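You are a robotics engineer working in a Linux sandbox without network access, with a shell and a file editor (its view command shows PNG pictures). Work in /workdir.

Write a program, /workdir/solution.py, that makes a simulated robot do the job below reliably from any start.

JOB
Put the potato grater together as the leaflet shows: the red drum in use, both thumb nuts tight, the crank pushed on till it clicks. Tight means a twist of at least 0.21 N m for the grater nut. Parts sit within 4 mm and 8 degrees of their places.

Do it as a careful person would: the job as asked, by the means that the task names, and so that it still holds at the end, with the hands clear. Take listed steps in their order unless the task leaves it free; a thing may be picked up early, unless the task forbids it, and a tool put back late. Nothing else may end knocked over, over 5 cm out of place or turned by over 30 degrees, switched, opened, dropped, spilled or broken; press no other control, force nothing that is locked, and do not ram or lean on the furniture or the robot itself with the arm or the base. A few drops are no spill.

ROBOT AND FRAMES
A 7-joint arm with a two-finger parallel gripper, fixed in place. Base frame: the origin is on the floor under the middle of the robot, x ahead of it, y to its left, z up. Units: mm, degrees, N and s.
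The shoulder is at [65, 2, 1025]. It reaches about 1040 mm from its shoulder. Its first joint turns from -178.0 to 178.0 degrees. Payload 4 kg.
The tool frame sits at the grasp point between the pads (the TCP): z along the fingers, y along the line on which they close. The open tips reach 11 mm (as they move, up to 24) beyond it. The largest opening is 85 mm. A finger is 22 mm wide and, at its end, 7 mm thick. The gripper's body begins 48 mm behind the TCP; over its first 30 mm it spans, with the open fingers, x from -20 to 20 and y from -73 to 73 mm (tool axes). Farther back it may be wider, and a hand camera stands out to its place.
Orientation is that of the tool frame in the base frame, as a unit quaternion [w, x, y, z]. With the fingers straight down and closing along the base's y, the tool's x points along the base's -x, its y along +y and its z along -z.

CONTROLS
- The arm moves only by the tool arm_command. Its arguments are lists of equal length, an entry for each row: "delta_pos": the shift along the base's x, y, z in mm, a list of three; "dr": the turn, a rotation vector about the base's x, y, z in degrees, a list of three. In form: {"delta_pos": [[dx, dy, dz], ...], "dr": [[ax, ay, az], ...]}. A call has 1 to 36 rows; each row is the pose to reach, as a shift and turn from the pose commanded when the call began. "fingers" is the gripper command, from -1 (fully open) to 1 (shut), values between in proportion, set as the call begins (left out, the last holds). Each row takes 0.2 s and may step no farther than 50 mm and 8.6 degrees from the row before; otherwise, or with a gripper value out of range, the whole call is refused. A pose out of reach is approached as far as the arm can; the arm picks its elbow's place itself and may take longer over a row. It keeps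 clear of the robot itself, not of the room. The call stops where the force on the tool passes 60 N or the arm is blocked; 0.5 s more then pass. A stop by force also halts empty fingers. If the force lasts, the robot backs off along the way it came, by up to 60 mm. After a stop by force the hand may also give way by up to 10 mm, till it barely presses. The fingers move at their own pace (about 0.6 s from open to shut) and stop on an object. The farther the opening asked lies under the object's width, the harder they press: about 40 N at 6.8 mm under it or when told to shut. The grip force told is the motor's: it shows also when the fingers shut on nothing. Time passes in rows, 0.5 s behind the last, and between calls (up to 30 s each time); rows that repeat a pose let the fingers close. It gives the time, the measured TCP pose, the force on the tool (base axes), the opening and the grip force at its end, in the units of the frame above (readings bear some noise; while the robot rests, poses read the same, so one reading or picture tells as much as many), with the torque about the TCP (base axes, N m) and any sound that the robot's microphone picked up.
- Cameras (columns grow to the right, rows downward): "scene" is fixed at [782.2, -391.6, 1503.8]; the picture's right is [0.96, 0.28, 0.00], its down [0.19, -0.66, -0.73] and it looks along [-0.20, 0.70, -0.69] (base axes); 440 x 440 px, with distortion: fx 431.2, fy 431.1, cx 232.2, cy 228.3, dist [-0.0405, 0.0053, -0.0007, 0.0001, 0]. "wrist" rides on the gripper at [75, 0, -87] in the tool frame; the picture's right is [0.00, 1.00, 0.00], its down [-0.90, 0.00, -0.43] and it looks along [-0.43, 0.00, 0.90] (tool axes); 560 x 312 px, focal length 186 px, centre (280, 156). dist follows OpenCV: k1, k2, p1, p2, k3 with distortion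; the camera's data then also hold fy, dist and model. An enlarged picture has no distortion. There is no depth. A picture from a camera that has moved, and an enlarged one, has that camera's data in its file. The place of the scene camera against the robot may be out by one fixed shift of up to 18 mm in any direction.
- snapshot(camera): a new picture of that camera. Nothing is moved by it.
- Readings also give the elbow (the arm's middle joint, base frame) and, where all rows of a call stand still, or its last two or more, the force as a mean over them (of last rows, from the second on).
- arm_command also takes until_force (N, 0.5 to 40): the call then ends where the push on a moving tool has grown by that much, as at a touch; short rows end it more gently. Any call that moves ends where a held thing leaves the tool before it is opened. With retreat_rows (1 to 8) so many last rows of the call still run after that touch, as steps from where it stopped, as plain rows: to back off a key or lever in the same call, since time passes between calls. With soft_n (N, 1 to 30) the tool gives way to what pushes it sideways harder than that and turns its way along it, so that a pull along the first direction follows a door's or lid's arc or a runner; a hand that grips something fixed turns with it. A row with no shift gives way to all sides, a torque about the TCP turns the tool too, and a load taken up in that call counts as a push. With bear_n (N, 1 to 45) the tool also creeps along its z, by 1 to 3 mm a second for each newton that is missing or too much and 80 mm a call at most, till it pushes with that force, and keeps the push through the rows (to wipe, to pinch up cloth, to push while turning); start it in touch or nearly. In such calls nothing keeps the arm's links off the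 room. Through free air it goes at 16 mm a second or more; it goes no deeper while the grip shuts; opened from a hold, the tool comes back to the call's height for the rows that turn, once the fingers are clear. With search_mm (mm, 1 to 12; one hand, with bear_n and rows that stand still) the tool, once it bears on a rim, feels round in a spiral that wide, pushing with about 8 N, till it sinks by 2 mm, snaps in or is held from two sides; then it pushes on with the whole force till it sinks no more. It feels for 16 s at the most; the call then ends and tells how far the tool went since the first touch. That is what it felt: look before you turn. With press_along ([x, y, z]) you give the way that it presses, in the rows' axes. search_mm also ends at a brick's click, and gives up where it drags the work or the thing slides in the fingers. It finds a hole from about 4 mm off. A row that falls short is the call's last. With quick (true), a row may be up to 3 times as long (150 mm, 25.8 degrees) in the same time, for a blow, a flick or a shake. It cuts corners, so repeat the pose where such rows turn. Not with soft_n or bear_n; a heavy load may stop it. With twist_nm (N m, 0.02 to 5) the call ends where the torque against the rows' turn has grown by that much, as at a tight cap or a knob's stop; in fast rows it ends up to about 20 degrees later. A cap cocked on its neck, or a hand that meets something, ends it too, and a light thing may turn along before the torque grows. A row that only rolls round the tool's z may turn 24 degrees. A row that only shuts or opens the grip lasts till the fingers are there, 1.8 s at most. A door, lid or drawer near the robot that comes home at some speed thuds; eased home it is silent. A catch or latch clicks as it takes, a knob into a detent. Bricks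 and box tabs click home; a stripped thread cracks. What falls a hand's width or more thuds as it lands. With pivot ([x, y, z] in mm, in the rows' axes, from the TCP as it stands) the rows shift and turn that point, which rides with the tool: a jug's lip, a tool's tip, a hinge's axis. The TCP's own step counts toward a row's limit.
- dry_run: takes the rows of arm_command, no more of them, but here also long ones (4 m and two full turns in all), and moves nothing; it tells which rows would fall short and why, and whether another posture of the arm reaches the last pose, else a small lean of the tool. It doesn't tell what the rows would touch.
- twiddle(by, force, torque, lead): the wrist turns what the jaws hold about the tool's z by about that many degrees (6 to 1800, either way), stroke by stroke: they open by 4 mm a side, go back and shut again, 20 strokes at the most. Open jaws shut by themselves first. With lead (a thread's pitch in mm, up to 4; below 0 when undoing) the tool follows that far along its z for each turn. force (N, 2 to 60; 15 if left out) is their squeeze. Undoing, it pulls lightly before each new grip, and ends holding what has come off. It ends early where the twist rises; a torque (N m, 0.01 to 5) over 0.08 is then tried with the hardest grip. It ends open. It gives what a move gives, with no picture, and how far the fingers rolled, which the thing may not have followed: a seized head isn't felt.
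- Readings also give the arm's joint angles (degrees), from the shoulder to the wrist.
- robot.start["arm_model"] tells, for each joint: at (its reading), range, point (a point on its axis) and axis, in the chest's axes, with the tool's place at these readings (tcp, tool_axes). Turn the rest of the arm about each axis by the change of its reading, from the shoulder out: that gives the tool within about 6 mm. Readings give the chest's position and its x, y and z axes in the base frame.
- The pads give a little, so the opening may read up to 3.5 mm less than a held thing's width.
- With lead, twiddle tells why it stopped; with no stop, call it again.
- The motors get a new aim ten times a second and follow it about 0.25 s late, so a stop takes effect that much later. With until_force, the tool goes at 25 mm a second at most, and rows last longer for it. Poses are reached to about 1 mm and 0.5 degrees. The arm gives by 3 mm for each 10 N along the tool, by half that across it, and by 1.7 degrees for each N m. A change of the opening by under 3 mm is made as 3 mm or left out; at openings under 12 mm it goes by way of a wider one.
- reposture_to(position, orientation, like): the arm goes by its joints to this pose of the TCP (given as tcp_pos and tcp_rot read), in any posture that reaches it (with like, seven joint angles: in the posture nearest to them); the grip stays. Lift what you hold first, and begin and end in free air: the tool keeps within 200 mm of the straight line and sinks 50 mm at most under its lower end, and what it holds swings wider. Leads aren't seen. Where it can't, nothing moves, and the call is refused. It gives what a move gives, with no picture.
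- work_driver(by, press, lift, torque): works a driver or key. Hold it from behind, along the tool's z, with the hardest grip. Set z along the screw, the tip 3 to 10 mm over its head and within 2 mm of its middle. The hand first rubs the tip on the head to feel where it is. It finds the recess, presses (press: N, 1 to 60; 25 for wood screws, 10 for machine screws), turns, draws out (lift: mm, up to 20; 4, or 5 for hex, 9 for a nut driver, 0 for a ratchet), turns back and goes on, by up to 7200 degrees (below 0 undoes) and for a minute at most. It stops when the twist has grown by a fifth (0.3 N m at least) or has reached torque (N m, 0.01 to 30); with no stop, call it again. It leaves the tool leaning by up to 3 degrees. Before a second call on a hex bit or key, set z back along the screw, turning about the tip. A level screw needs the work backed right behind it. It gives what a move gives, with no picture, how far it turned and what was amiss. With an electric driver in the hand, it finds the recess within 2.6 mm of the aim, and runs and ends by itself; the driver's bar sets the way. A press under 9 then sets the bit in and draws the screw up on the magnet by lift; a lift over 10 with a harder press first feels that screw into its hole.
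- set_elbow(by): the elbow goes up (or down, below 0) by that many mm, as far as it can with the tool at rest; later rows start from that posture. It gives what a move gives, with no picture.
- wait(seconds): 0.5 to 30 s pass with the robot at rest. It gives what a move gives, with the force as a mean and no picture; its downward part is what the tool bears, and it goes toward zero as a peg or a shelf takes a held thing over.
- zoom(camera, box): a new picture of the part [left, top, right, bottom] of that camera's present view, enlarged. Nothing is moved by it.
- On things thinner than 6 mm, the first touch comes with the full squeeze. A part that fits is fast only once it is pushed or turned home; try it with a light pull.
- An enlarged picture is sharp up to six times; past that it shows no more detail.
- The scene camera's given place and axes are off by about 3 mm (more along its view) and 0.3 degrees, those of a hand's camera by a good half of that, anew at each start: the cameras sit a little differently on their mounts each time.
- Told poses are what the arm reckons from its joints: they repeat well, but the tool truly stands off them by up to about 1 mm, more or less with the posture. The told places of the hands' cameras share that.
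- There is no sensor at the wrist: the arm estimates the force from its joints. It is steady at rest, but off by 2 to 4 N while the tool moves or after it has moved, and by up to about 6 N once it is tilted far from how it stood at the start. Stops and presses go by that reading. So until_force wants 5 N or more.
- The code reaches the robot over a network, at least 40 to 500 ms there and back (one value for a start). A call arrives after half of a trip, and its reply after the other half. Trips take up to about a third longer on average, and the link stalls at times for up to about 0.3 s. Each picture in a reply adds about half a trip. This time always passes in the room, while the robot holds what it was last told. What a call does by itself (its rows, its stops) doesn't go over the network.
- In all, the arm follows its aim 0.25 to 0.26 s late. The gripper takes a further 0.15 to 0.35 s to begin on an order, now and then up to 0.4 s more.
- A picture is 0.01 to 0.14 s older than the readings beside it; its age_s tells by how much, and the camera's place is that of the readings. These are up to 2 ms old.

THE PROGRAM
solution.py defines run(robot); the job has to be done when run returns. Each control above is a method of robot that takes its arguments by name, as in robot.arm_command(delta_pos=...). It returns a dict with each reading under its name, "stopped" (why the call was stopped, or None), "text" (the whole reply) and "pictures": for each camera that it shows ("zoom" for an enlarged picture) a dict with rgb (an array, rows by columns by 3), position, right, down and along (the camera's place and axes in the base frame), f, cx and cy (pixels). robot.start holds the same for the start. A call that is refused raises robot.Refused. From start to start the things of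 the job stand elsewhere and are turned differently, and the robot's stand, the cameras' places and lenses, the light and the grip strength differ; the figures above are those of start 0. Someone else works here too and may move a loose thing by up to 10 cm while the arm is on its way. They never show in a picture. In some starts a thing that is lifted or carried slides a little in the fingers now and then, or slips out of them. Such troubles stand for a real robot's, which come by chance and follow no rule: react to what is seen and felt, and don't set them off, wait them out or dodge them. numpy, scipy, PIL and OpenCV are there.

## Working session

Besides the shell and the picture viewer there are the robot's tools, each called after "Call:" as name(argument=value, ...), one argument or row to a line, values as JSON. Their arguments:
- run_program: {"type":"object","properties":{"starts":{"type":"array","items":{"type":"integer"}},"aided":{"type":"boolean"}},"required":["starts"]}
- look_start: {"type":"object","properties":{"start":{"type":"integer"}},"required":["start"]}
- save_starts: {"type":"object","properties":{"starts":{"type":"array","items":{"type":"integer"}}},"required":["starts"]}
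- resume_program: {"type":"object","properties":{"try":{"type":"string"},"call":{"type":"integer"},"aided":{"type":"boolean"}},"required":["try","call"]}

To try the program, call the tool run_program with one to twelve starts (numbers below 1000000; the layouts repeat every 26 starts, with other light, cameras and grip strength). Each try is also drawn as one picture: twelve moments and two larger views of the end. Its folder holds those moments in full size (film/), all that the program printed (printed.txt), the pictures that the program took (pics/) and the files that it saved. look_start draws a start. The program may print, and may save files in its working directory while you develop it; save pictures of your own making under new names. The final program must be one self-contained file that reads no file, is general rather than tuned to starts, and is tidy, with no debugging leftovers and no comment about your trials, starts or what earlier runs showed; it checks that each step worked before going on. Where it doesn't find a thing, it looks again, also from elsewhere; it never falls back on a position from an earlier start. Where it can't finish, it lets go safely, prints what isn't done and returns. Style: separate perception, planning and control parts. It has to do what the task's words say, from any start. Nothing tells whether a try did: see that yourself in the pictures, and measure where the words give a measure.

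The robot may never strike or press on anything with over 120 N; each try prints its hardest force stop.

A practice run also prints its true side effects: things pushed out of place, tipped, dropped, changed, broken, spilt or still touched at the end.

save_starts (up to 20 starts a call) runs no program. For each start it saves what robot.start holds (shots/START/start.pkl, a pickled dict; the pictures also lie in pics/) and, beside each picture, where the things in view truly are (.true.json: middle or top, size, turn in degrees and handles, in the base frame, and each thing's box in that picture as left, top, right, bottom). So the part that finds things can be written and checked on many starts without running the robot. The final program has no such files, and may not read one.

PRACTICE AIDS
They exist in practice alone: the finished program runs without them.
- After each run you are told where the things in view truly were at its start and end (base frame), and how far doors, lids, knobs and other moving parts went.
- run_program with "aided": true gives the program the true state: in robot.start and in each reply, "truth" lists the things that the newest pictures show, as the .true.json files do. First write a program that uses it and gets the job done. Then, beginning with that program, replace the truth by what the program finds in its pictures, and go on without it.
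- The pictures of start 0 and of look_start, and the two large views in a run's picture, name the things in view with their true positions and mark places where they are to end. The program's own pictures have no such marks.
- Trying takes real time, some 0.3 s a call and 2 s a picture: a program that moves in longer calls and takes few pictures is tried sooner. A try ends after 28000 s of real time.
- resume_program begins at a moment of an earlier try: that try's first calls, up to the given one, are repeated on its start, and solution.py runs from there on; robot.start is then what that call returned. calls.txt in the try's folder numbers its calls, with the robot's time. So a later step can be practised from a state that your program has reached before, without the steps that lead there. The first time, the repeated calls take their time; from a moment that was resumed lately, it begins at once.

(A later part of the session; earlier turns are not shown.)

```bash
cd /workdir; cat src/d_vision.py
```

```text
# ======================================================================================
# Perception
# ======================================================================================

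# Typical looks of each material, once the table top has been balanced to TABLE_TINT.
TABLE_TINT = np.array([110.0, 125.0, 100.0])
PALETTE = {
    TABLE: ((112, 127, 102), (80, 91, 72), (150, 167, 138)),
    WOOD: ((159, 122, 72), (172, 136, 87), (145, 107, 59), (95, 70, 38), (92, 62, 27), (205, 168, 116)),
    GREEN: ((63, 96, 65), (76, 107, 78), (50, 85, 55), (88, 114, 87), (12, 37, 19), (23, 47, 27), (113, 146, 112)),
    BLACK: ((46, 44, 37), (46, 49, 42), (55, 48, 37), (46, 37, 24), (24, 24, 20), (80, 83, 75)),
    WHITE: ((187, 182, 156), (186, 176, 135), (138, 126, 92), (129, 126, 103), (183, 194, 165), (235, 240, 210)),
    RED: ((138, 39, 25), (100, 36, 20), (155, 69, 56), (60, 20, 12), (165, 95, 80)),
    BLUE: ((60, 92, 140), (113, 131, 163), (83, 107, 148), (35, 59, 93), (45, 58, 78)),
    YELLOW: ((190, 146, 26), (156, 118, 17), (209, 169, 75), (190, 180, 90), (196, 154, 49), (99, 72, 14)),
    BRASS: ((122, 93, 21), (153, 118, 38), (106, 68, 17), (207, 214, 113), (110, 65, 7), (205, 178, 74),
            (70, 55, 14), (240, 240, 170), (200, 160, 40)),
    BROWN: ((61, 36, 15), (68, 44, 21), (37, 20, 6)),
}
EDGE_BINS = 8
POINTS_PER_FACT = 40  # Neighbouring edge points err alike: so many of them count as one measurement.
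FREE, FLAT, HELD = (10, 10, 10, 20, 20, 20), (10, 10, 3, 0.02, 0.02, 20), (2, 1.5, 3, 1, 1.5, 0.5)
CUBE_TURNS = Rotation.create_group("O").as_matrix()


def colour_features(rgb):
    total = rgb.sum(-1) + 30
    return np.stack([(rgb[..., 0] - rgb[..., 1]) / total / 0.022, (rgb[..., 2] - rgb[..., 1]) / total / 0.028,
                     np.log(total) / 0.4], axis=-1)


@functools.lru_cache(maxsize=None)
def likeness_table():
    """For each colour, in 64 levels a channel, how much it looks like each material (0 to 1)."""
    levels = np.arange(2.0, 256, 4)
    colours = colour_features(np.stack(np.meshgrid(levels, levels, levels, indexing="ij"), -1).reshape(-1, 3))
    misfit = np.array([cKDTree(colour_features(np.array(PALETTE[c], float))).query(colours)[0] ** 2
                       for c in sorted(PALETTE)])
    likeness = np.exp(-0.4 * (misfit - np.minimum(0.85 * misfit.min(0), 9)))
    return np.vstack([likeness, np.zeros(len(colours))]).astype(np.float32)


def greenish(rgb):
    """Which pixels may show the table top or the base, whatever the cast of the light."""
    rgb = rgb.astype(np.float32) + 1
    green = 2 * rgb[..., 1] / (rgb[..., 0] + rgb[..., 2])
    return (green > 1.07) & (rgb[..., 1] > 0.93 * rgb[..., 0]) & (rgb[..., 1] > 45)


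def stitch(tiles):
    """One picture from four enlarged quarters, listed by columns, with their exposures evened out."""
    a, b, c, d = (tile["rgb"].astype(np.float32) for tile in tiles)

    def step(p, q):
        return np.median((p.sum(-1) + 3) / (q.sum(-1) + 3))

    right = step(a[:, -1], c[:, 0])
    gains = np.array([1, step(a[-1], b[0]), right, right * step(c[-1], d[0])])
    gains /= np.exp(np.log(gains).mean())
    whole = np.hstack([np.vstack([a * gains[0], b * gains[1]]), np.vstack([c * gains[2], d * gains[3]])])
    return dict(tiles[0], rgb=whole.clip(0, 255).astype(np.uint8))


def camera_pose(picture):
    axes = np.c_[picture["right"], picture["down"], picture["along"]]
    return pose(picture["position"], Rotation.from_matrix(axes).as_matrix())


def table_bearing(picture, shoulder):
    """In which direction from the shoulder the table lies, roughly, by the scene camera."""
    rows, columns = np.nonzero(ndimage.binary_opening(greenish(cv2.blur(picture["rgb"], (3, 3))), iterations=2))
    if len(rows) < 50:
        rows, columns = np.array([picture["cy"]]), np.array([picture["cx"]])
    camera = camera_pose(picture)
    rays = np.c_[columns - picture["cx"], rows - picture["cy"], np.full(len(rows), picture["f"])] @ camera[:3, :3].T
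    points = camera[:3, 3] + rays * ((shoulder[2] - 280 - camera[2, 3]) / np.minimum(rays[:, 2:], -1e-3)) - shoulder
    near = np.linalg.norm(points[:, :2], axis=1) < 800
    bearings = np.degrees(np.arctan2(points[:, 1], points[:, 0]))[near if near.any() else slice(None)]
    return float(np.percentile(bearings, (10, 90)).mean())


class Camera:
    """What has been learnt of the wrist camera: its colour balance and how it sits on its mount."""

    def __init__(self):
        self.balance = np.ones(3)
        self.error = np.eye(4)

    def balance_on_table(self, pictures):
        pixels = np.vstack([rgb[::3, ::3][greenish(rgb[::3, ::3])] for rgb in pictures]).astype(float)
        features = colour_features(pixels)[:, :2]
        counts, rows, columns = np.histogram2d(*features.T, bins=60)
        row, column = np.unravel_index(ndimage.gaussian_filter(counts, 1.5).argmax(), counts.shape)
        common = np.linalg.norm(features - (rows[row:row + 2].mean(), columns[column:column + 2].mean()), axis=1) < 0.8
        self.balance = TABLE_TINT / np.median(pixels[common], axis=0)


class View:
    """A picture of the wrist camera, with the pose and the opening of the hand at that time."""

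    def __init__(self, picture, tool, opening, camera):
        self.rgb, self.focal = picture["rgb"], picture["f"]
        self.centre = np.array([picture["cx"] - 0.5, picture["cy"] - 0.5])
        self.height, self.width = self.rgb.shape[:2]
        self.told, self.tool, self.camera = camera_pose(picture), tool, camera
        self.hand = hand_solids(round(opening), whole=False)

    @property
    def pose(self):
        return self.told @ self.camera.error

    @property
    def eye(self):
        return self.pose[:3, 3]

    def project(self, points):
        local = apply(inverse(self.pose), points)
        depth = np.maximum(local[..., 2], 1.0)
        return local[..., :2] / depth[..., None] * self.focal + self.centre, depth

    def rays(self, pixels):
        return np.c_[(pixels - self.centre) / self.focal, np.ones(len(pixels))] @ self.pose[:3, :3].T

    def meets(self, rays, height):
        return self.eye + rays * ((height - self.eye[2]) / np.minimum(rays[:, 2], -1e-3))[:, None]

    def holds(self, pixels, margin=3):
        return ((pixels > margin) & (pixels < (self.width - 1 - margin, self.height - 1 - margin))).all(-1)

    def tones(self):
        return cv2.GaussianBlur(np.sqrt((self.rgb * self.camera.balance).astype(np.float32) + 4), (0, 0), 0.8)

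    def codes(self):
        """Each pixel's column in the likeness table."""
        levels = ((self.tones ** 2 - 4).clip(0, 255) // 4).astype(np.int32)
        return (levels[..., 0] * 64 + levels[..., 1]) * 64 + levels[..., 2]

    def likeness(self, colour):
        return likeness_table()[colour][self.codes]

    def edges(self):
        """Rows, columns and directions (radians) of the edge pixels."""
        smooth = cv2.GaussianBlur(self.tones, (0, 0), 0.8)
        dx, dy = (cv2.Sobel(smooth, cv2.CV_32F, *order) * (1000 / 8) for order in ((1, 0), (0, 1)))
        strongest = (dx * dx + dy * dy).argmax(2)[..., None]
        dx, dy = (np.take_along_axis(d, strongest, 2)[..., 0] for d in (dx, dy))
        rows, columns = np.nonzero(cv2.Canny(dx.astype(np.int16), dy.astype(np.int16), 65, 130, L2gradient=True))
        return rows, columns, np.arctan2(dy[rows, columns], dx[rows, columns]) + np.pi / 2

    def edge_distances(self):
        """For each of some directions, every pixel's distance from an edge that runs about that way."""
        rows, columns, directions = self.edges
        maps = []
        for k in range(EDGE_BINS):
            near = np.abs(np.sin(directions - np.pi * k / EDGE_BINS)) < 0.33
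            free = np.ones((self.height, self.width), np.uint8)
            free[rows[near], columns[near]] = 0
            maps.append((2 * cv2.distanceTransform(free, cv2.DIST_L2, 3).clip(0, 127)).astype(np.uint8))
        return np.array(maps).reshape(EDGE_BINS, -1)

    def paint(self, canvas, body, where, margin, lowest=-np.inf):
        """Draws the depths of a body's solids, where they are nearer than what the canvas has."""
        for hull in body.hulls:
            corners = apply(where, hull.points[hull.vertices])
            pixels, depth = self.project(corners)
            if corners[:, 2].max() < lowest or depth.min() < 15:
                continue
            pixels = pixels.clip(-9000, 9000).round().astype(np.int32)
            left, top = np.maximum(pixels.min(0) - margin, 0)
            right, bottom = np.maximum(pixels.max(0) + margin + 1, 0)
            part = canvas[top:bottom, left:right]
            if part.size:
                outline, mask = cv2.convexHull(pixels) - (left, top), np.zeros(part.shape, np.uint8)
                cv2.fillConvexPoly(mask, outline.astype(np.int32), 1)
                cv2.polylines(mask, [outline.astype(np.int32)], True, 1, 2 * margin + 1)
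                np.minimum(part, depth.mean(), out=part, where=mask > 0)

    def depths(self, things, lowest):
        """A rough depth picture of the hand and of those solids of the things that reach above a height."""
        canvas = np.full((self.height, self.width), np.inf, np.float32)
        self.paint(canvas, self.hand, self.tool, round(self.focal / 60))
        for thing in things:
            self.paint(canvas, thing.shape, thing.pose, 2, lowest)
        canvas[[0, -1]] = canvas[:, [0, -1]] = 0
        return canvas

    def shows(self, points, screens):
        """Which points are in the picture and hidden neither by the hand nor by one of the screens."""
        seen, eye = self.holds(self.project(points)[0]), self.eye
        for body, where, slack in [(self.hand, self.tool, 1.0)] + [(t.shape, t.pose, -0.3) for t in screens]:
            index = np.flatnonzero(seen)
            toward = eye - points[index]
            middle = apply(where, body.middle) - points[index]
            share = np.clip(np.sum(middle * toward, axis=1) / np.sum(toward ** 2, axis=1), 0, 1)
            near = np.linalg.norm(middle - share[:, None] * toward, axis=1) < body.radius + 2
            if near.any():
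                back = inverse(where)
                lifted = points[index[near]] + (0 if slack > 0 else 2) * unit(toward[near])
                seen[index[near]] = ~body.hides(apply(back, lifted), apply(back, eye), slack)
        return seen

    def match(self, shape, where, screens, span, slip):
        """Seeks the edges of a shape up to span mm to each side. Gives, for each edge point in sight,
        its place, the way in which moving it counts, how far it has to go (mm), the edge's strength
        (0 to 1), the size of a pixel there and the length of edge that it stands for."""
        at, along, length = shape.seen_edges(apply(inverse(where), self.eye), 400)
        at, along = apply(where, at), along @ where[:3, :3].T
        seen = self.shows(at, screens)
        at, along, length = at[seen], along[seen], length[seen]
        if len(at) < 6:
            return None
        pixels, depth = self.project(at + slip)
        run = unit(self.project(at + slip + 0.2 * along)[0] - pixels)
        normal = np.c_[-run[:, 1], run[:, 0]]
        pixel_size = depth / self.focal
        reach = max(2.5, span / np.median(pixel_size))
        pace = 0.5 if reach < 8 else 1.0
        steps = np.arange(-np.ceil(reach / pace) - 2, np.ceil(reach / pace) + 3) * pace
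        line = pixels[:, None] + normal[:, None] * steps[None, :, None]
        profile = sum(cv2.remap(self.tones, (line + k * run[:, None]).astype(np.float32), None, cv2.INTER_LINEAR,
                                borderMode=cv2.BORDER_REPLICATE) for k in (-2, 0, 2)) / 3
        slope = np.linalg.norm(profile[:, 2:] - profile[:, :-2], axis=2) / (2 * pace)
        before, here, after = slope[:, :-2], slope[:, 1:-1], slope[:, 2:]
        steps = steps[2:-2]
        merit = np.where((here >= after) & (here > before), np.sqrt(np.minimum(here, 0.8)), 0)
        best = np.arange(len(at)), (merit * np.exp(-0.8 * (steps / reach) ** 2)).argmax(1)
        bend = np.minimum(before[best] - 2 * here[best] + after[best], -1e-6)
        offset = steps[best[1]] + pace * np.clip((before[best] - after[best]) / (2 * bend), -1, 1)
        strength = np.clip((here[best] - 0.05) / 0.25, 0, 1) * (merit[best] > 0)
        sideways = -np.sum(normal * (pixels - self.centre), axis=1) / self.focal
        return at, np.c_[normal, sideways] @ self.pose[:3, :3].T, offset * pixel_size, strength, pixel_size, length

    def colour_match(self, shape, where, screens):
        """How well each seen point of the skin has its colour."""
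        at, colours = shape.seen_skin(apply(inverse(where), self.eye), 120)
        at, colours = apply(where, at[colours != STEEL]), colours[colours != STEEL]
        seen = self.shows(at, screens)
        columns, rows = self.project(at[seen])[0].round().astype(int).T
        return likeness_table()[colours[seen], self.codes[rows, columns]]


@dataclass
class Fit:
    """A pose, the shares of its edges and skin that the pictures bear out, and its edges in sight (radii a view)."""
    pose: np.ndarray
    edges: float
    colour: float
    shown: float

    @property
    def quality(self):
        return (0.65 * self.edges + 0.35 * self.colour) * min(1.0, self.shown / 2) ** 0.5

    @property
    def evidence(self):
        """For choosing between poses: edges that are there count for one, missing ones against it."""
        return max(self.edges - 0.42, 0.01) * self.shown ** 0.8 * (0.15 + self.colour)


def refine(shape, start, views, screens, span=3.0, give=FREE, frame=None, camera=None, slips=0.0):
    """Fits a shape's pose to the edges in the views. give: how far the start may be off (mm, degrees), along the
    base's axes or about a frame. Each view may slip a little, as its told pose is not exact; slips are first
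    guesses at that. With camera, the mount is fitted too."""
    where, count = start, 12 + 2 * len(views)
    frame = pose(apply(start, shape.middle)) if frame is None else frame
    pivot, ways = apply(inverse(start), frame[:3, 3]), frame[:3, :3]
    mount_give = np.array([2, 2, 2.5, 0.25, 0.25, 0.25]) if camera else np.full(6, 1e-4)
    stiffness = np.r_[give, mount_give, np.full(count - 12, 0.5 if len(views) > 1 else 1e-4)] ** -2.0
    state = np.zeros(count)
    state[12:] = np.ravel(slips)
    if camera:
        state[6:12] = np.r_[camera.error[:3, 3], rotvec(camera.error[:3, :3])]
    spans = [span * 0.65 ** k for k in range(max(2, int(np.log(span / 0.6) / 0.43)) + 1)]
    for span in spans + [spans[-1]] * 2:
        middle, rows, found = apply(where, pivot), [], []
        for k, view in enumerate(views):
            axes, own = view.pose[:3, :3], slice(12 + 2 * k, 14 + 2 * k)
            match = view.match(shape, where, screens, span, axes[:, :2] @ state[own])
            if match:
                at, way = match[:2]
                row = np.zeros((len(at), count))
                row[:, :6] = np.c_[way @ ways, np.radians(np.cross(at - middle, way) @ ways)]
                row[:, 6:12] = -np.c_[way @ axes, np.radians(np.cross(at - view.eye, way) @ axes)]
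                row[:, own] = way @ axes[:, :2]
                rows.append(row)
                found.append(np.c_[match[2:]])
        if not rows:
            return Fit(where, 0.0, 0.0, 0.0)
        rows, (offset, strength, pixel, length) = np.vstack(rows), np.vstack(found).T
        noise, step = np.hypot(0.7 * pixel, 0.15), np.zeros(count)
        for _ in range(5):
            rest = (offset - rows @ step) / np.maximum(noise, span / 3)
            weight = strength / (1 + rest ** 2) ** 2 / noise ** 2 / POINTS_PER_FACT
            step = np.linalg.solve(rows.T @ (rows * weight[:, None]) + np.diag(stiffness),
                                   rows.T @ (weight * offset) - stiffness * state)
        state += step
        where = shifted(turned(where, from_rotvec(ways @ step[3:6]), middle), ways @ step[:3])
        if camera:
            camera.error = pose(state[6:9], from_rotvec(state[9:12]))
    borne = np.sqrt(strength) * np.exp(-0.5 * ((offset - rows @ step) / (1.3 * noise)) ** 2)
    colours = np.concatenate([view.colour_match(shape, where, screens) for view in views])
    return Fit(where, borne @ length / length.sum(), colours.sum() / (len(colours) + 1),
               length.sum() / shape.radius / len(found) ** 0.7)


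class Search:
    """Seeks a kind of thing in some views by trying many poses and breeding the best of them.
    A pose is kept as a rotation and the place of the shape's middle."""

    def __init__(self, kind, views, known, table, heights):
        """heights: the least and the most that its lowest point may lie above the table."""
        self.kind, self.shape, self.views, self.known = kind, kind.shape, views, known
        self.table, self.heights, self.flat = table, heights, len(kind.rests) == 1
        self.depths = [view.depths([thing for thing in known if thing.name != "leaflet"], table + 17) for view in views]
        self.tinted = self.shape.skin_at[self.shape.skin_colour == kind.colour] - self.shape.middle
        self.random = np.random.default_rng(len(views) + len(known))

    def scores(self, rots, places, blur):
        """How well each pose fits, from 0 to 1; edges count up to blur mm off."""
        points, along, colours = self.shape.sketches
        points, split = points - self.shape.middle.astype(np.float32)[:, None], Shape.SKETCH_EDGES
        sums = np.zeros((4, len(rots)))
        for view, depths in zip(self.views, self.depths):
            pixels, depth = view.project(places)
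            index = np.flatnonzero(view.holds(pixels, -0.7 * self.shape.radius * view.focal / np.median(depth)) & (depth > 40))
            for chunk in np.array_split(index, len(index) // 2000 + 1):
                back = inverse(view.pose)
                rot, at = (back[:3, :3] @ rots[chunk]).astype(np.float32), apply(back, places[chunk]).astype(np.float32)
                side = ((at[:, None] @ rot)[:, 0] @ Shape.SIDES.T).argmin(1)
                local, run = rot @ points[side] + at[..., None], rot @ along[side]
                z = np.maximum(local[:, 2], 1)
                x, y = local[:, 0] / z, local[:, 1] / z
                column = (x * view.focal + (view.centre[0] + 0.5)).clip(0, view.width - 1).astype(np.int32)
                row = (y * view.focal + (view.centre[1] + 0.5)).clip(0, view.height - 1).astype(np.int32)
                pixel = row * view.width + column
                seen = depths.ravel()[pixel] > z - 8
                angle = np.arctan2(run[:, 1] - y[:, :split] * run[:, 2], run[:, 0] - x[:, :split] * run[:, 2])
                bins = (angle * (EDGE_BINS / np.pi) + (EDGE_BINS + 0.5)).astype(np.int32) % EDGE_BINS
                reach = 2 * (blur * view.focal / z[:, :split] + 1)
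                edges = np.maximum(1 - view.edge_distances[bins, pixel[:, :split]] / reach, 0)
                tinted = seen[:, split:] & (colours[side] != STEEL)
                likeness = likeness_table()[colours[side], view.codes.ravel()[pixel[:, split:]]]
                sums[:, chunk] += ((edges * seen[:, :split]).sum(1), seen[:, :split].sum(1),
                                   (likeness * tinted).sum(1), tinted.sum(1))
        return sums[0] / (sums[1] + 0.4 * split) * (0.3 + 0.7 * sums[2] / (sums[3] + 2))

    def orientations(self, count):
        """Random orientations: most of them near the ways in which it can rest, the first way most often."""
        rests = np.array([turn_between(up, Z) for up in self.kind.rests])
        pick = self.random.integers(0, len(rests), count) * (self.random.random(count) < 0.6)
        lean = self.random.normal(size=(count, 3)) * self.random.choice((0, 0, 8, 15, 30), (count, 1)) * (not self.flat)
        yaw = np.outer(self.random.uniform(0, 360, count), Z)
        return (Rotation.from_rotvec(lean, degrees=True) * Rotation.from_rotvec(yaw, degrees=True)).as_matrix() @ rests[pick]

    def settle(self, rots, places):
        """Keeps the poses within the heights."""
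        under = (rots[:, 2] @ (self.shape.corners - self.shape.middle).T).min(1)
        places[:, 2] = np.clip(places[:, 2], *(self.table + height - under for height in self.heights))
        return rots, places

    def seeds(self, count, allowed):
        """Poses that put a bit of its skin on a pixel of its colour, beside an edge that no known thing explains."""
        rots, places = [], []
        for view in self.views:
            free = np.isinf(view.depths(self.known, self.table + 17))
            edgy = view.edge_distances.min(0).reshape(free.shape) < 2 * (2 + view.focal / 150)
            votes = np.cumsum((view.likeness(self.kind.colour) ** 2 * (free & edgy)).ravel(), dtype=float)
            if votes[-1] < 20:
                continue
            pixel = np.searchsorted(votes, self.random.uniform(0, votes[-1], 6 * count // len(self.views)))
            rays = view.rays(np.c_[pixel % view.width, pixel // view.width])
            rays = rays[allowed(view.meets(rays, self.table + 20))][:count // len(self.views)]
            n = len(rays)
            if n < 20:
                continue
            rot = self.orientations(n)
            spot = (rot @ self.tinted[self.random.integers(0, len(self.tinted), n), :, None])[..., 0]
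            under = (rot[:, 2] @ (self.shape.corners - self.shape.middle).T).min(1)
            floor = self.random.choice((0, BOARD_TOP), n) * (not self.flat)
            floor = np.where(self.random.random(n) < 0.6, floor, self.random.uniform(*self.heights, n))
            place = view.meets(rays, self.table + floor - under + spot[:, 2]) - spot
            near = allowed(place) & (np.linalg.norm(place - view.eye, axis=1) < 900)
            rots.append(rot[near])
            places.append(place[near])
        return np.vstack(rots + [np.zeros((0, 3, 3))]), np.vstack(places + [np.zeros((0, 3))])

    def seeds_about(self, guess, spread, count):
        """Poses around a guess."""
        rots = np.where(self.random.random((count, 1, 1)) < 0.5, guess[:3, :3], self.orientations(count))
        return self.vary(rots, np.tile(apply(guess, self.shape.middle), (count, 1)), spread)

    def look_alikes(self, rots, places):
        """The poses turned by all quarter turns about the middle of their coloured part; a board's also slid along."""
        turns = CUBE_TURNS[CUBE_TURNS[:, 2, 2] > 0.9] if self.flat else CUBE_TURNS
        pivot = (self.tinted.min(0) + self.tinted.max(0)) / 2
        others = (rots[:, None] @ turns).reshape(-1, 3, 3)
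        moved = np.repeat(places + rots @ pivot, len(turns), axis=0) - others @ pivot
        for along in np.arange(-200, 201, 10) if self.flat else ():
            others, moved = np.vstack([others, rots]), np.vstack([moved, places + along * rots[..., 0]])
        return self.settle(others, moved)

    def vary(self, rots, places, size):
        count = len(rots)
        scale = size * self.random.choice((0.35, 1.0), (count, 1))
        spin = self.random.normal(size=(count, 3)) * scale * np.degrees(1.3 / self.shape.radius)
        shift = self.random.normal(size=(count, 3)) * scale * (1, 1, 0.6)
        spin[:, :2] *= (self.random.random((count, 1)) < 0.6) & (not self.flat)
        return self.settle(Rotation.from_rotvec(spin, degrees=True).as_matrix() @ rots, places + shift)

    def distinct(self, rots, places, scores, count, per_cell):
        """The best poses, but only so many for one place and one way up."""
        order = np.argsort(-scores)[:40 * count]
        cell = max(20, self.shape.radius / 2)
        up = np.round(rots[order, 2] * 1.2)
        up = np.c_[np.abs(up[:, :2]) * bool(self.kind.spin), up[:, 2]] if self.kind.spin != 1 else np.round(rots[order, 0] * 1.2)
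        taken, keep = {}, []
        for index, key in zip(order, map(tuple, np.c_[np.round(places[order, :2] / cell), up])):
            taken[key] = taken.get(key, 0) + 1
            if taken[key] <= per_cell:
                keep.append(index)
        return rots[keep[:count]], places[keep[:count]], scores[keep[:count]]

    def breed(self, rots, places):
        blur = np.clip(self.shape.radius / 7, 3.5, 14)
        scores = self.scores(rots, places, blur)
        rounds = ((240, 6, 16), (160, 5, 20), (100, 4, 24), (70, 3, 30), (50, 2, 40), (36, 2, 50), (24, 1, 60), (16, 1, 60))
        for number, (count, per_cell, brood) in enumerate(rounds):
            rots, places, _ = self.distinct(rots, places, scores, count, per_cell)
            if number in (3, 6):
                alike = self.look_alikes(rots[:2], places[:2])
                rots, places = np.vstack([rots, alike[0]]), np.vstack([places, alike[1]])
            count = len(rots)
            young = self.vary(np.repeat(rots, brood, axis=0), np.repeat(places, brood, axis=0), 0.7 * blur)
            young[0][::brood], young[1][::brood] = rots, places
            blur = max(0.82 * blur, 1.5)
            scores = self.scores(*young, blur)
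            best = scores.reshape(count, brood).argmax(1) + np.arange(count) * brood
            rots, places, scores = young[0][best], young[1][best], scores[best]
        return self.distinct(rots, places, scores, 8, 1)

    def slip(self, where):
        """The shift along the picture's axes, up to 12 mm, at which a pose fits the first view best."""
        slips = np.array(list(itertools.product(np.arange(-12, 12.5), repeat=2)))
        places = apply(where, self.shape.middle) + slips @ self.views[0].pose[:3, :2].T
        rots = np.tile(where[:3, :3], (len(slips), 1, 1))
        return slips[(self.scores(rots, places, 1.5) + self.scores(rots, places, 4)).argmax()]

    def slides(self, where, pinch):
        """The likeliest poses of a held thing that has slid along the z of its pinch, or swung about the y."""
        count, axes, middle = 3000, pinch[:3, :3], apply(where, self.shape.middle) - pinch[:3, 3]
        swing = self.random.normal(size=count) * self.random.choice((0, 0, 5, 25), count)
        drop = self.random.uniform(0, 32, count)
        turns = Rotation.from_rotvec(np.outer(swing, axes[:, 1]), degrees=True).as_matrix()
        rots, places = turns @ where[:3, :3], pinch[:3, 3] + turns @ middle + np.outer(drop, axes[:, 2])
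        scores, poses = self.scores(rots, places, 2.5) * np.where(swing, 0.93, 1), []
        for _ in range(5):
            best = scores.argmax()
            poses.append(pose(places[best] - rots[best] @ self.shape.middle, rots[best]))
            scores[(np.abs(drop - drop[best]) < 4) & (np.abs(swing - swing[best]) < 6)] = -1
        return poses

    def plausible(self, where):
        """Whether it could rest there: on the table or on a known thing, and not inside one."""
        shape, middle = self.shape, apply(where, self.shape.middle)
        skin = shape.skin_at[:400]
        core = skin - 0.9 * shape.skin_normal[:400]
        gap = apply(where, shape.corners)[:, 2].min() - self.table
        for thing in self.known:
            if np.linalg.norm(thing.middle - middle) < thing.shape.radius + shape.radius + 5:
                relative = inverse(thing.pose) @ where
                deep, shared = thing.shape.fills(apply(relative, skin), 3.5), thing.shape.fills(apply(relative, core), 0)
                if deep.mean() > 0.04 or shared.mean() > 0.4:
                    return False
                gap = min(gap, thing.shape.gap(apply(relative, np.vstack([skin, shape.wire]))).min())
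        return gap < 5

    def merit(self, fit):
        return fit.evidence * (1 + 0.08 * (fit.pose[2, :3] @ self.kind.rests[0] > 0.8))

    def polish(self, rots, places):
        """The fits that come of some poses, the best first."""
        return sorted((refine(self.shape, pose(at - rot @ self.shape.middle, rot), self.views, self.known, 2.5,
                              FLAT if self.flat else FREE) for rot, at in zip(rots, places)), key=self.merit, reverse=True)

    def best(self, rots, places):
        """The best fit that comes of some seeds, or None."""
        if not len(rots):
            return None
        rots, places, scores = self.breed(rots, places)
        fits = self.polish(rots[scores > 0.6 * scores[0]], places)
        rots, places = self.look_alikes(fits[0].pose[None, :3, :3], apply(fits[0].pose, self.shape.middle)[None])
        rots, places, _ = self.distinct(rots, places, self.scores(rots, places, 3), 4, 1)
        fits = sorted(fits + self.polish(rots, places), key=self.merit, reverse=True)
        return next((fit for fit in fits if self.plausible(fit.pose)), None)
```

```bash
cd /workdir; cat src/h_job.py
```

```text
class Mover:
    """Moves the hand, and what it holds, through free air."""

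    def __init__(self, arm, planner):
        self.arm, self.planner, self.kinematics = arm, planner, planner.kinematics
        self.load = None

    def check(self, stopped):
        if self.load and self.arm.opening < 1.2:
            raise Setback(f"the {self.load.thing.name} slipped out")
        if stopped:
            raise Setback(stopped)

    def travel(self, tool):
        """Goes to a pose by a free way, with the elbow up."""
        arm = self.arm
        if arm.reply["joint angles"][5] < 0:
            self.unfold_wrist()
        self.check(arm.follow(self.planner.route(arm.tool, tool, arm.opening, self.load)))
        if abs(arm.reply["joint angles"][2]) > 20:
            self.check(arm.call("set_elbow", by=120))
        if arm.distance(tool) > 2.5 or turn_size(arm.tool, tool) > 1.5:
            self.check(arm.line(tool))
        if arm.distance(tool) > 6 or turn_size(arm.tool, tool) > 4:
            raise Setback("the arm fell short")

    def shift(self, by, pace=10):
        self.check(self.arm.line(self.kinematics.within_reach(shifted(self.arm.tool, by)), pace))

    def rise(self, height):
        self.shift(max(height - self.arm.tool[2, 3], 0) * Z, 30)

    def back_off(self):
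        self.shift(-Planner.BACK_OFF * self.arm.tool[:3, 2])

    def reposture(self, tool):
        """Rises to the height of a pose and goes there in the posture that the arm works in."""
        arm = self.arm
        self.rise(tool[2, 3] + 40)
        high = shifted(tool, 30 * Z)
        self.check(arm.call("reposture_to", position=high[:3, 3].tolist(), like=self.kinematics.joints(high),
                            orientation=np.roll(Rotation.from_matrix(high[:3, :3]).as_quat(), 1).tolist()))

    def unfold_wrist(self):
        """Brings a wrist that has bent over backwards through its straight posture, high above the table."""
        arm = self.arm
        self.rise(self.planner.scene.table + 300)
        bend, roll = arm.reply["joint angles"][5:]
        axis, wrist = arm.tool[:3, :3] @ turn(Z, roll + 180) @ Y, apply(arm.tool, -self.kinematics.hand * Z)
        self.check(arm.follow([turned(arm.tool, turn(axis, angle), wrist) for angle in np.linspace(0, max(35 - bend, 0), 18)]))

    def cramped(self):
        """Whether the joints are far from the posture that the arm works in."""
        return np.abs(np.array(self.arm.reply["joint angles"]) - self.kinematics.joints(self.arm.tool)).max() > 45


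class Watcher:
    """Takes the camera to where it can see, and keeps the scene up to date."""

    def __init__(self, mover, start):
        self.mover, self.arm, self.planner, self.scene = mover, mover.arm, mover.planner, mover.planner.scene
        self.facing = table_bearing(start["pictures"]["scene"], mover.kinematics.shoulder)

    def view(self, picture):
        return View(picture, self.arm.tool, self.arm.opening, self.scene.camera)

    def view_of(self, shape, where, margin):
        corners = apply(where, shape.corners)
        return self.view(self.arm.picture_of(np.vstack([corners + margin * way for way in (X, Y, -X, -Y)])))

    def view_around(self, point, radius):
        return self.view(self.arm.picture_of(point + circle(radius, 0, sides=12)))

    def sweep(self, side):
        """Wide views from a ring high above the table."""
        views = []
        for offset in np.arange(-45, 56, 20):
            tool = self.planner.lookout(self.facing + side * offset, side)
            if self.scene.table is not None:
                self.mover.travel(tool)
            elif views:
                self.mover.check(self.arm.follow(self.planner.swing(self.arm.tool, tool)))
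            else:
                self.mover.reposture(tool)
            views.append(self.view(self.arm.wide_picture()))
        return views

    def survey(self):
        """Finds the table and all that is on it."""
        scene = self.scene
        views = self.sweep(1)
        scene.camera.balance_on_table([view.rgb for view in views])
        scene.find_table(views)
        if not scene.find_base(views):
            views += self.sweep(-1)
            scene.find_table(views)
            if not scene.find_base(views):
                raise Setback("the base is not to be seen")
        self.facing = self.planner.kinematics.polar(scene.base.middle)[1]
        leaflet = scene.named("leaflet")[0]
        scene.find(leaflet, views)
        scene.calibrate(self.views_of_base())
        views += self.sweep(-1)
        scene.find_table(views)
        scene.find(leaflet, views)
        scene.find_missing(views)
        scene.find_missing(views)

    def views_of_base(self):
        base, views = self.scene.base, []
        for tool in self.planner.calibration_poses(self.arm.mount, base.middle, self.arm.tool):
            self.mover.travel(tool)
            views.append(self.view_of(base.shape, base.pose, 8))
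        return views

    def look_at(self, target, radius, *left_out):
        """Goes in turn to two places from which a ball shows well."""
        for tool in self.planner.viewpoints(self.arm.mount, target, radius, self.arm.tool, left_out):
            self.mover.travel(tool)
            if self.arm.opening < 80 and not self.mover.load:
                self.arm.open_to(85)
            yield

    def inspect(self, thing):
        """Looks at a thing from two sides, and checks what stands around it. Gives the close views, if it is there."""
        scene, close, wide = self.scene, [], []
        for _ in self.look_at(thing.middle, thing.shape.radius, thing):
            close.append(self.view_of(thing.shape, thing.pose, 14))
            wide.append(self.view_around(thing.middle - 10 * Z, 140))
        if close and scene.find_near(thing, close, thing.pose):
            scene.square_up(thing, close)
            scene.find_again(scene.review(wide, thing), wide)
            return close
        thing.pose = None
        if wide:
            scene.find_again(scene.review(wide) + [thing], wide)
        return None

    def inspect_crank(self, crank, seat):
        """Gives close views of the crank, if it shows on its shaft."""
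        scene, hub, close, wide = self.scene, apply(seat.pose, 30 * Z), [], []
        for _ in self.look_at(hub, 65, crank):
            close.append(self.view_around(hub, 95))
            wide.append(self.view_of(scene.base.shape, scene.base.pose, 15))
        if close:
            scene.refit_base(wide)
        return close if close and scene.find_on_shaft(crank, close, seat.pattern.on(scene.base)) else None

    def tipped_out(self, block, seat, outward):
        """How far a block shows to lie outward of its seat."""
        middle = apply(seat.pose, block.shape.middle)
        views = [self.view_around(middle, 40) for _ in self.look_at(middle + 9 * outward, 12, block)]
        return float((block.middle - middle) @ outward) if views and self.scene.find_on_plate(block, views, seat) else 0.0

    def doubtful_steps(self):
        """Looks the grater over, and gives the steps whose parts do not show in their seats any more."""
        scene, base, steps = self.scene, self.scene.base, []
        views = [self.view_of(base.shape, base.pose, 50) for _ in self.look_at(base.middle + 30 * Z, 140)]
        scene.refit_base(views)
        for step, thing in scene.fitted.items():
            fit = scene.fit(thing, views, give=(2, 2, 2, 3, 3, 3))
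            short, aside, degrees = step.on(base).misfit(Thing(thing.name, thing.kind, fit.pose))
            if fit.shown > 2 and (max(fit.edges, fit.quality) < 0.5 or np.hypot(short, aside) > 4 or degrees > 8):
                steps.append(step)
        return steps

    def seek_below(self, thing, point):
        """Seeks a thing that fell from a point."""
        target = np.r_[point[:2], self.scene.table + 30]
        views = [self.view_around(target, 170) for _ in self.look_at(target, 110)]
        if views:
            self.scene.find_again(self.scene.review(views) + [thing], views)

    def seek_all(self, side):
        """Looks the whole table over for things that have gone."""
        scene, views = self.scene, self.sweep(side)
        held = [self.mover.load.thing] if self.mover.load else []
        if scene.fit(scene.base, views).quality < scene.FOUND:
            scene.find_base(views)
        scene.find_again(scene.review(views) + [t for t in scene.things if t.pose is None and t not in held], views)

    def locate(self, thing):
        """Makes sure where a thing is, seeking all over the table if it has gone. Gives close views of it."""
        for side in (1, -1, 0):
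            for _ in range(2):
                views = thing.pose is not None and self.inspect(thing)
                if views:
                    return views
            if side:
                thing.pose = None
                self.seek_all(side)
        raise Unseen(f"the {thing.name} is not to be seen")

    def measure_load(self):
        """Measures how the held thing sits in the fingers. Gives whether it could."""
        load, tool = self.mover.load, self.arm.tool
        corners = np.vstack([apply(tool @ within, load.thing.shape.corners) for within in load.gripped])
        picture = self.arm.picture_of(np.vstack([corners + way for way in (*circle(8, 0, sides=4), -20 * Z)]))
        fit, slid = self.scene.fit_held(load.thing, load.gripped, self.view(picture))
        if fit.quality > 0.45:
            load.within = inverse(tool) @ fit.pose
            load.gripped += [load.within] * slid
        return fit.quality > 0.45

    def sight(self, seat, goal):
        """The goal as the camera sees it from here, or None if the seat does not show where it should."""
        carrier, load = seat.carrier, self.mover.load
        if carrier is None:
            return goal
        held = Thing("held", load.thing.kind, self.arm.tool @ load.within)
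        fit = refine(carrier.shape, carrier.pose, [self.view_around(goal[:3, 3], 75)], self.scene.others(carrier) + [held],
                     3, (2, 2, 1.5, 0.25, 0.25, 1))
        if fit.edges > 0.5:
            return fit.pose @ inverse(carrier.pose) @ goal
        return goal if fit.shown < 1 else None


class Fitter:
    """Takes things and puts them in their seats."""

    THREAD, PITCH, PLAY = 6.5, 1.0, 1.5

    def __init__(self, watcher):
        self.watcher, self.mover, self.arm = watcher, watcher.mover, watcher.arm
        self.planner, self.scene = watcher.planner, watcher.scene
        self.fast, self.pushes = set(), 0

    def reach_down(self, tool):
        """Brings the open fingers gently from where they are backed off to a pose."""
        arm, above = self.arm, tool @ pose(-Planner.BACK_OFF * Z)
        if arm.follow([above] + straight(above, tool, 5) + [tool], until_force=9) and arm.distance(tool) > 2.5:
            arm.line(above)
            raise Setback("the fingers met something on their way")

    def grip(self, thing, move, views, step=None):
        arm, scene, before = self.arm, self.scene, thing.pose
        arm.open_to(move.opening)
        self.mover.travel(move.pick @ pose(-Planner.BACK_OFF * Z))
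        view = self.watcher.view_of(thing.shape, before, 12)
        if scene.fit(thing, [view], give=(2, 2, 2, 3, 3, 3)).quality < 0.5:
            raise Setback(f"the {thing.name} has been moved")
        now = scene.fit(thing, views + [view], 2).pose
        self.reach_down(shifted(move.pick, apply(now @ inverse(before), move.pick[:3, 3]) - move.pick[:3, 3]))
        arm.open_to(0)
        if not -6 < arm.opening - move.hold.width < 4 or arm.opening < 1.2:
            arm.open_to(move.opening)
            self.mover.back_off()
            raise Setback(f"the fingers did not close on the {thing.name}")
        within = inverse(move.hold.tool)
        self.mover.load, thing.pose = Load(thing, within, [within], arm.opening, move, step), None

    def take(self, thing, move, views, step=None, out=Z):
        """Grips a thing and draws it out of its place."""
        arm = self.arm
        self.grip(thing, move, views, step)
        if arm.line(shifted(arm.tool, 14 * out), 4, until_force=10) and arm.opening > 1.2:
            self.let_go()
            self.mover.back_off()
            raise Setback(f"the {thing.name} is held fast")
        self.mover.check(None)
        self.mover.shift(24 * out, 8)
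        self.watcher.measure_load()

    def tool_for(self, move, goal, back):
        """The tool pose that brings the load to so far before a goal."""
        load = self.mover.load
        if not load.thing.kind.spin:
            planned = move.goal @ move.hold.tool @ load.within
            goal = pose(goal[:3, 3], turn_between(planned[:3, 2], goal[:3, 2]) @ planned[:3, :3])
        return shifted(goal, -back * move.seat.way) @ inverse(load.within)

    def line_up(self, move):
        """Brings the load just before its seat, and gives the tool pose at which it will be home."""
        seat, arm, load = move.seat, self.arm, self.mover.load
        low = seat.engage + 6
        high = self.planner.clear_distance(load.thing, move.goal, seat, low)
        self.mover.travel(self.tool_for(move, move.goal, high))
        for back in (high, low, low) if high > low + 12 else (low, low):
            if not self.watcher.measure_load() and seat.engage:
                raise Setback(f"it does not show how the {load.thing.name} sits in the fingers")
            seen = self.watcher.sight(seat, move.goal)
            if seen is None:
                raise SeatGone(f"the {seat.carrier.name} is not where it was")
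            tool = self.tool_for(move, seen, back)
            mm, degrees = load.thing.kind.apart(arm.tool @ load.within, tool @ load.within)
            if back == low and mm < 0.6 and degrees < 0.7:
                break
            if degrees > 7 or load.thing.kind.apart(load.within, inverse(move.hold.tool))[0] > 6:
                raise Setback(f"the {load.thing.name} has slid in the fingers")
            level = shifted(tool, seat.way * ((arm.tool[:3, 3] - tool[:3, 3]) @ seat.way))
            self.mover.check(arm.follow(straight(arm.tool, level, 6, 3) + [level] + straight(level, tool, 15) + [tool]))
        return self.tool_for(move, seen, 0)

    def short_of(self, home, seat):
        return float((home[:3, 3] - self.arm.tool[:3, 3]) @ seat.way)

    def withdraw(self, home, seat):
        self.mover.shift((self.short_of(home, seat) - seat.engage - 8) * seat.way, 6)
        raise Setback(f"the {self.mover.load.thing.name} does not go in")

    def slide_in(self, home, seat, enough, beyond=5):
        """Slides the load along its way till it is at most so far short of home, feeling for the seat if it catches."""
        arm, start = self.arm, shifted(home, -self.short_of(home, seat) * seat.way)
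        arm.follow([start] + straight(start, shifted(home, beyond * seat.way), 2.5), until_force=7)
        self.mover.check(None)
        if self.short_of(home, seat) > enough and seat.engage:
            arm.stay(3, bear_n=4 + 6 * self.mover.load.tries, search_mm=3, press_along=seat.way.tolist())
            self.mover.check(None)
            if self.short_of(home, seat) > max(enough, 0.25 * seat.engage):
                self.withdraw(home, seat)

    def push_on(self, home, seat):
        """Pushes the crank on till it clicks, then draws the drum, which gives way, back to the middle.
        A push that fails may shift the crank in the fingers, so it is gripped anew for the next, harder one."""
        arm, load, clicks = self.arm, self.mover.load, self.arm.clicks
        self.pushes += 1
        self.slide_in(home, seat, 1.5, 3)
        load.tries = max(load.tries, Planner.TRIES)
        for depth in np.arange(5, 11 + 3 * min(self.pushes, 4), 1.5):
            if arm.clicks > clicks or -np.dot(arm.reply["contact_force"], seat.way) > min(3 + 10 * self.pushes, 45):
                break
            self.mover.check(arm.line(shifted(home, depth * seat.way), 2))
        if arm.clicks == clicks:
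            self.withdraw(home, seat)
        self.fast.add(load.thing)
        for _ in range(3):
            if self.short_of(home, seat) < self.PLAY - 0.4:
                self.mover.check(arm.line(shifted(home, -self.PLAY * seat.way), 2))

    def centre(self, crank, seat, views):
        """Takes the crank where it hangs, and slides the drum to the middle by it."""
        short = seat.misfit(crank)[0]
        move = Ways(self.planner, crank, [Seat("shaft", crank.pose)]).first_move()
        if move:
            self.grip(crank, move, views)
            try:
                self.arm.line(shifted(self.arm.tool, short * seat.way), 1.5, until_force=10)
            finally:
                self.let_go()
            self.mover.back_off()

    def nudge(self, block, seat, outward):
        """Pushes a block, and the plate under it, back upright with the tips of the shut fingers."""
        arm, face = self.arm, apply(seat.pose, block.shape.middle) + block.shape.high[0] * outward
        tool = self.planner.poke(block, face, -outward, *self.scene.named("plate"), *self.scene.named("red drum"))
        if tool is not None:
            arm.open_to(0)
            self.mover.travel(shifted(tool, 20 * outward))
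            arm.line(shifted(tool, -self.PLAY * outward), 2.5, until_force=7)
            self.mover.shift(20 * outward)

    def let_go(self):
        load, self.mover.load = self.mover.load, None
        self.scene.put(load.thing, self.arm.tool @ load.within)
        self.arm.open_to(max(load.width + Planner.RELEASE + 1.5, 16))

    def tighten(self, nut, seat):
        """Turns a nut that is between the fingers down its stud till the twist rises, well above what is asked."""
        arm, height = self.arm, seat.misfit(nut)[0]
        torques = [0.3, 0.3, 0.25, 0.25]
        for _ in range(7):
            turns = min(max(height, 0) / self.PITCH + 0.7, 4)
            stopped = arm.call("twiddle", by=360 * turns, lead=self.PITCH, torque=torques[0])
            nut.pose = shifted(seat.pose, max(height - turns * self.PITCH, 0) * Z if not stopped else 0 * Z)
            fit = refine(nut.shape, nut.pose, [self.watcher.view_of(nut.shape, nut.pose, 15)], [], 3, (1, 1, 4, 2, 2, 2))
            if fit.quality < 0.5:
                break
            nut.pose, height = fit.pose, seat.misfit(Thing(nut.name, nut.kind, fit.pose))[0]
            if stopped and "twist" in stopped and height < 1.5:
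                self.fast.add(nut)
                break
            if stopped:
                arm.call("twiddle", by=-200, lead=-self.PITCH)
            elif height < 0.7 and len(torques) > 1:
                torques.pop(0)
        self.mover.back_off()
        arm.roll(arm.reply["joint angles"][6])

    def tighten_again(self, nut, seat):
        hold = min(nut.kind.holds, key=lambda hold: hold.cost + hold.tool[2, 2])
        move = Ways(self.planner, nut, [seat], held=hold).first_move()
        if move is None:
            raise Setback("there is no room to turn the nut")
        tool = shifted(move.goal @ hold.tool, max(seat.misfit(nut)[0], 0) * Z)
        self.arm.open_to(hold.width + 12)
        self.mover.travel(tool @ pose(-Planner.BACK_OFF * Z))
        self.reach_down(tool)
        self.tighten(nut, seat)

    def put(self):
        """Puts the load where it is to go, or by if that fails."""
        load = self.mover.load
        move = self.planner.onward(load)
        load.tries += 1
        if move is None or load.tries > 6:
            return self.put_down()
        load.move, seat = move, move.seat
        home = self.line_up(move)
        if seat.name == "crank":
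            self.push_on(home, seat)
        else:
            self.slide_in(home, seat, 2.5 + self.THREAD * (seat.name == "nut"))
        if seat.name == "nut":
            self.mover.load, load.thing.pose = None, self.arm.tool @ load.within
            return self.tighten(load.thing, seat)
        self.let_go()
        return self.mover.back_off()

    def put_down(self):
        """Lowers the load, turned as it is, on to a free spot and lets it go."""
        arm, load = self.arm, self.mover.load
        at = arm.tool @ load.within
        lowest = np.r_[apply(at, load.thing.shape.middle)[:2], apply(at, load.thing.shape.corners)[:, 2].min()]
        for spot in self.planner.free_spots(load.thing, 1):
            with contextlib.suppress(Setback):
                self.mover.travel(shifted(arm.tool, spot + 40 * Z - lowest))
        drop = apply(arm.tool @ load.within, load.thing.shape.corners)[:, 2].min() - self.scene.table
        arm.line(shifted(arm.tool, -(drop + 10) * Z), 5, until_force=6)
        self.let_go()
        self.mover.back_off()


class Job:
    """Works through the leaflet's steps."""

    ROUNDS = 20

    def __init__(self, robot, start):
        self.arm, self.scene = Arm(robot, start), Scene()
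        self.planner = Planner(self.scene, Kinematics(start))
        self.mover = Mover(self.arm, self.planner)
        self.watcher = Watcher(self.mover, start)
        self.fitter = Fitter(self.watcher)

    def choose(self, step):
        """Of the parts that suit a step, the one that is easiest to fit."""
        seat = step.on(self.scene.base)

        def cost(thing):
            move = None if thing.pose is None else Ways(self.planner, thing, [seat]).first_move()
            return (thing.pose is None, move.cost if move else np.inf)

        things = [thing for thing in self.scene.named(step.name) if thing not in self.scene.fitted.values()]
        return things[0] if len(things) == 1 else min(things, key=cost)

    def fetch(self, thing, seat, views):
        """Takes the thing, or first one that is in its way."""
        move = self.planner.next_move(thing, seat)
        for other in self.planner.in_the_way(thing, seat, move):
            other_views = self.watcher.locate(other)
            aside = self.planner.aside(other, clear_of=[thing.middle, seat.pose[:3, 3]])
            if aside:
                return self.fitter.take(other, aside, other_views)
        if move is None:
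            raise Setback(f"there is no way to take the {thing.name}")
        short, aside, _ = seat.misfit(thing)
        return self.fitter.take(thing, move, views, seat.pattern, -seat.way if aside < 5 and abs(short) < seat.engage else Z)

    def centre_drum(self, step, crank):
        """Gives whether the crank shows on its shaft, after sliding the drum back if the push has shifted it."""
        for tries_left in (2, 1, 0):
            views = self.watcher.inspect_crank(crank, step.on(self.scene.base))
            seat = step.on(self.scene.base)
            if views and (abs(seat.misfit(crank)[0]) < 2.4 or not tries_left):
                return True
            if views:
                self.fitter.centre(crank, seat, views)
        return False

    def right_plates(self):
        """Sets upright the plates that the drum has tipped outward, by the blocks on them."""
        base = self.scene.base
        for step in [step for step in SEATS if step.name == "block"]:
            block, outward = self.scene.fitted[step], np.sign(step.pose[0, 3] - MID) * base.pose[:3, 0]
            for _ in range(2):
                if self.watcher.tipped_out(block, step.on(base), outward) < 2.3:
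                    break
                self.fitter.nudge(block, step.on(base), outward)

    def advance(self, step, thing):
        """Looks at how a step stands and does what comes next. Gives whether it is done."""
        if step.name == "crank" and thing in self.fitter.fast and not self.mover.load and self.centre_drum(step, thing):
            self.right_plates()
            return True
        if not self.mover.load:
            views, seat = self.watcher.locate(thing), step.on(self.scene.base)
            short, aside, degrees = seat.misfit(thing)
            fast = thing in self.fitter.fast or step.name not in ("nut", "crank")
            if np.hypot(short, aside) < 3 and degrees < 5 and fast:
                return True
            self.fitter.fast.discard(thing)
            if step.name == "nut" and short < Fitter.THREAD + 2 and aside < 3 and degrees < 10:
                self.fitter.tighten_again(thing, seat)
                return False
            self.fetch(thing, seat, views)
        self.fitter.put()
        return False

    def recover(self, setback):
        """Brings the hand clear after a setback, and seeks what has slipped out of it or has been moved."""
        arm, mover, load = self.arm, self.mover, self.mover.load
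        arm.stay(2)
        lost, place = load and arm.opening < 1.2, arm.tool[:3, 3]
        if lost:
            mover.load = None
        mover.shift(25 * Z)
        if arm.reply["joint angles"][5] < 0:
            mover.unfold_wrist()
        elif mover.cramped():
            mover.reposture(self.planner.lookout(self.planner.kinematics.polar(place)[1], 0))
        if lost:
            self.watcher.seek_below(load.thing, place)
        elif isinstance(setback, SeatGone) and load.tries > 1:
            self.watcher.seek_all(1)

    def complete(self, step):
        thing, last, searches = self.choose(step), None, 0
        for _ in range(self.ROUNDS):
            try:
                if self.advance(step, thing):
                    self.scene.fitted[step] = thing
                    return
            except Setback as setback:
                last, searches = setback, searches + isinstance(setback, Unseen)
                if searches == 3:
                    break
                with contextlib.suppress(Setback):
                    self.recover(setback)
        raise Setback(last or f"the {step.name} does not sit")

    def check_all(self):
        """Looks the finished grater over. Parts that merely stand in it are put right; others are named."""
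        doubtful = self.watcher.doubtful_steps()
        for step in [step for step in LOOSE_SEATS if step in doubtful]:
            doubtful.remove(step)
            del self.scene.fitted[step]
            self.complete(step)
        print("The grater is put together.", *(f"The {step.name} may have shifted." for step in doubtful))

    def finish(self):
        """Leaves the hand empty, open and clear."""
        with contextlib.suppress(Setback):
            if self.mover.load:
                self.fitter.put_down()
        with contextlib.suppress(Setback):
            self.mover.rise(self.planner.lookout(0, 0)[2, 3])

    def run(self):
        try:
            self.watcher.survey()
            for step in SEATS:
                if step not in self.scene.fitted:
                    self.complete(step)
            self.check_all()
        except Setback as setback:
            left = [step.name for step in SEATS if step not in self.scene.fitted]
            print(f"Stopped, as {setback}. Not fitted: {', '.join(left)}.")
        self.finish()


def run(robot):
    Job(robot, robot.start).run()
```

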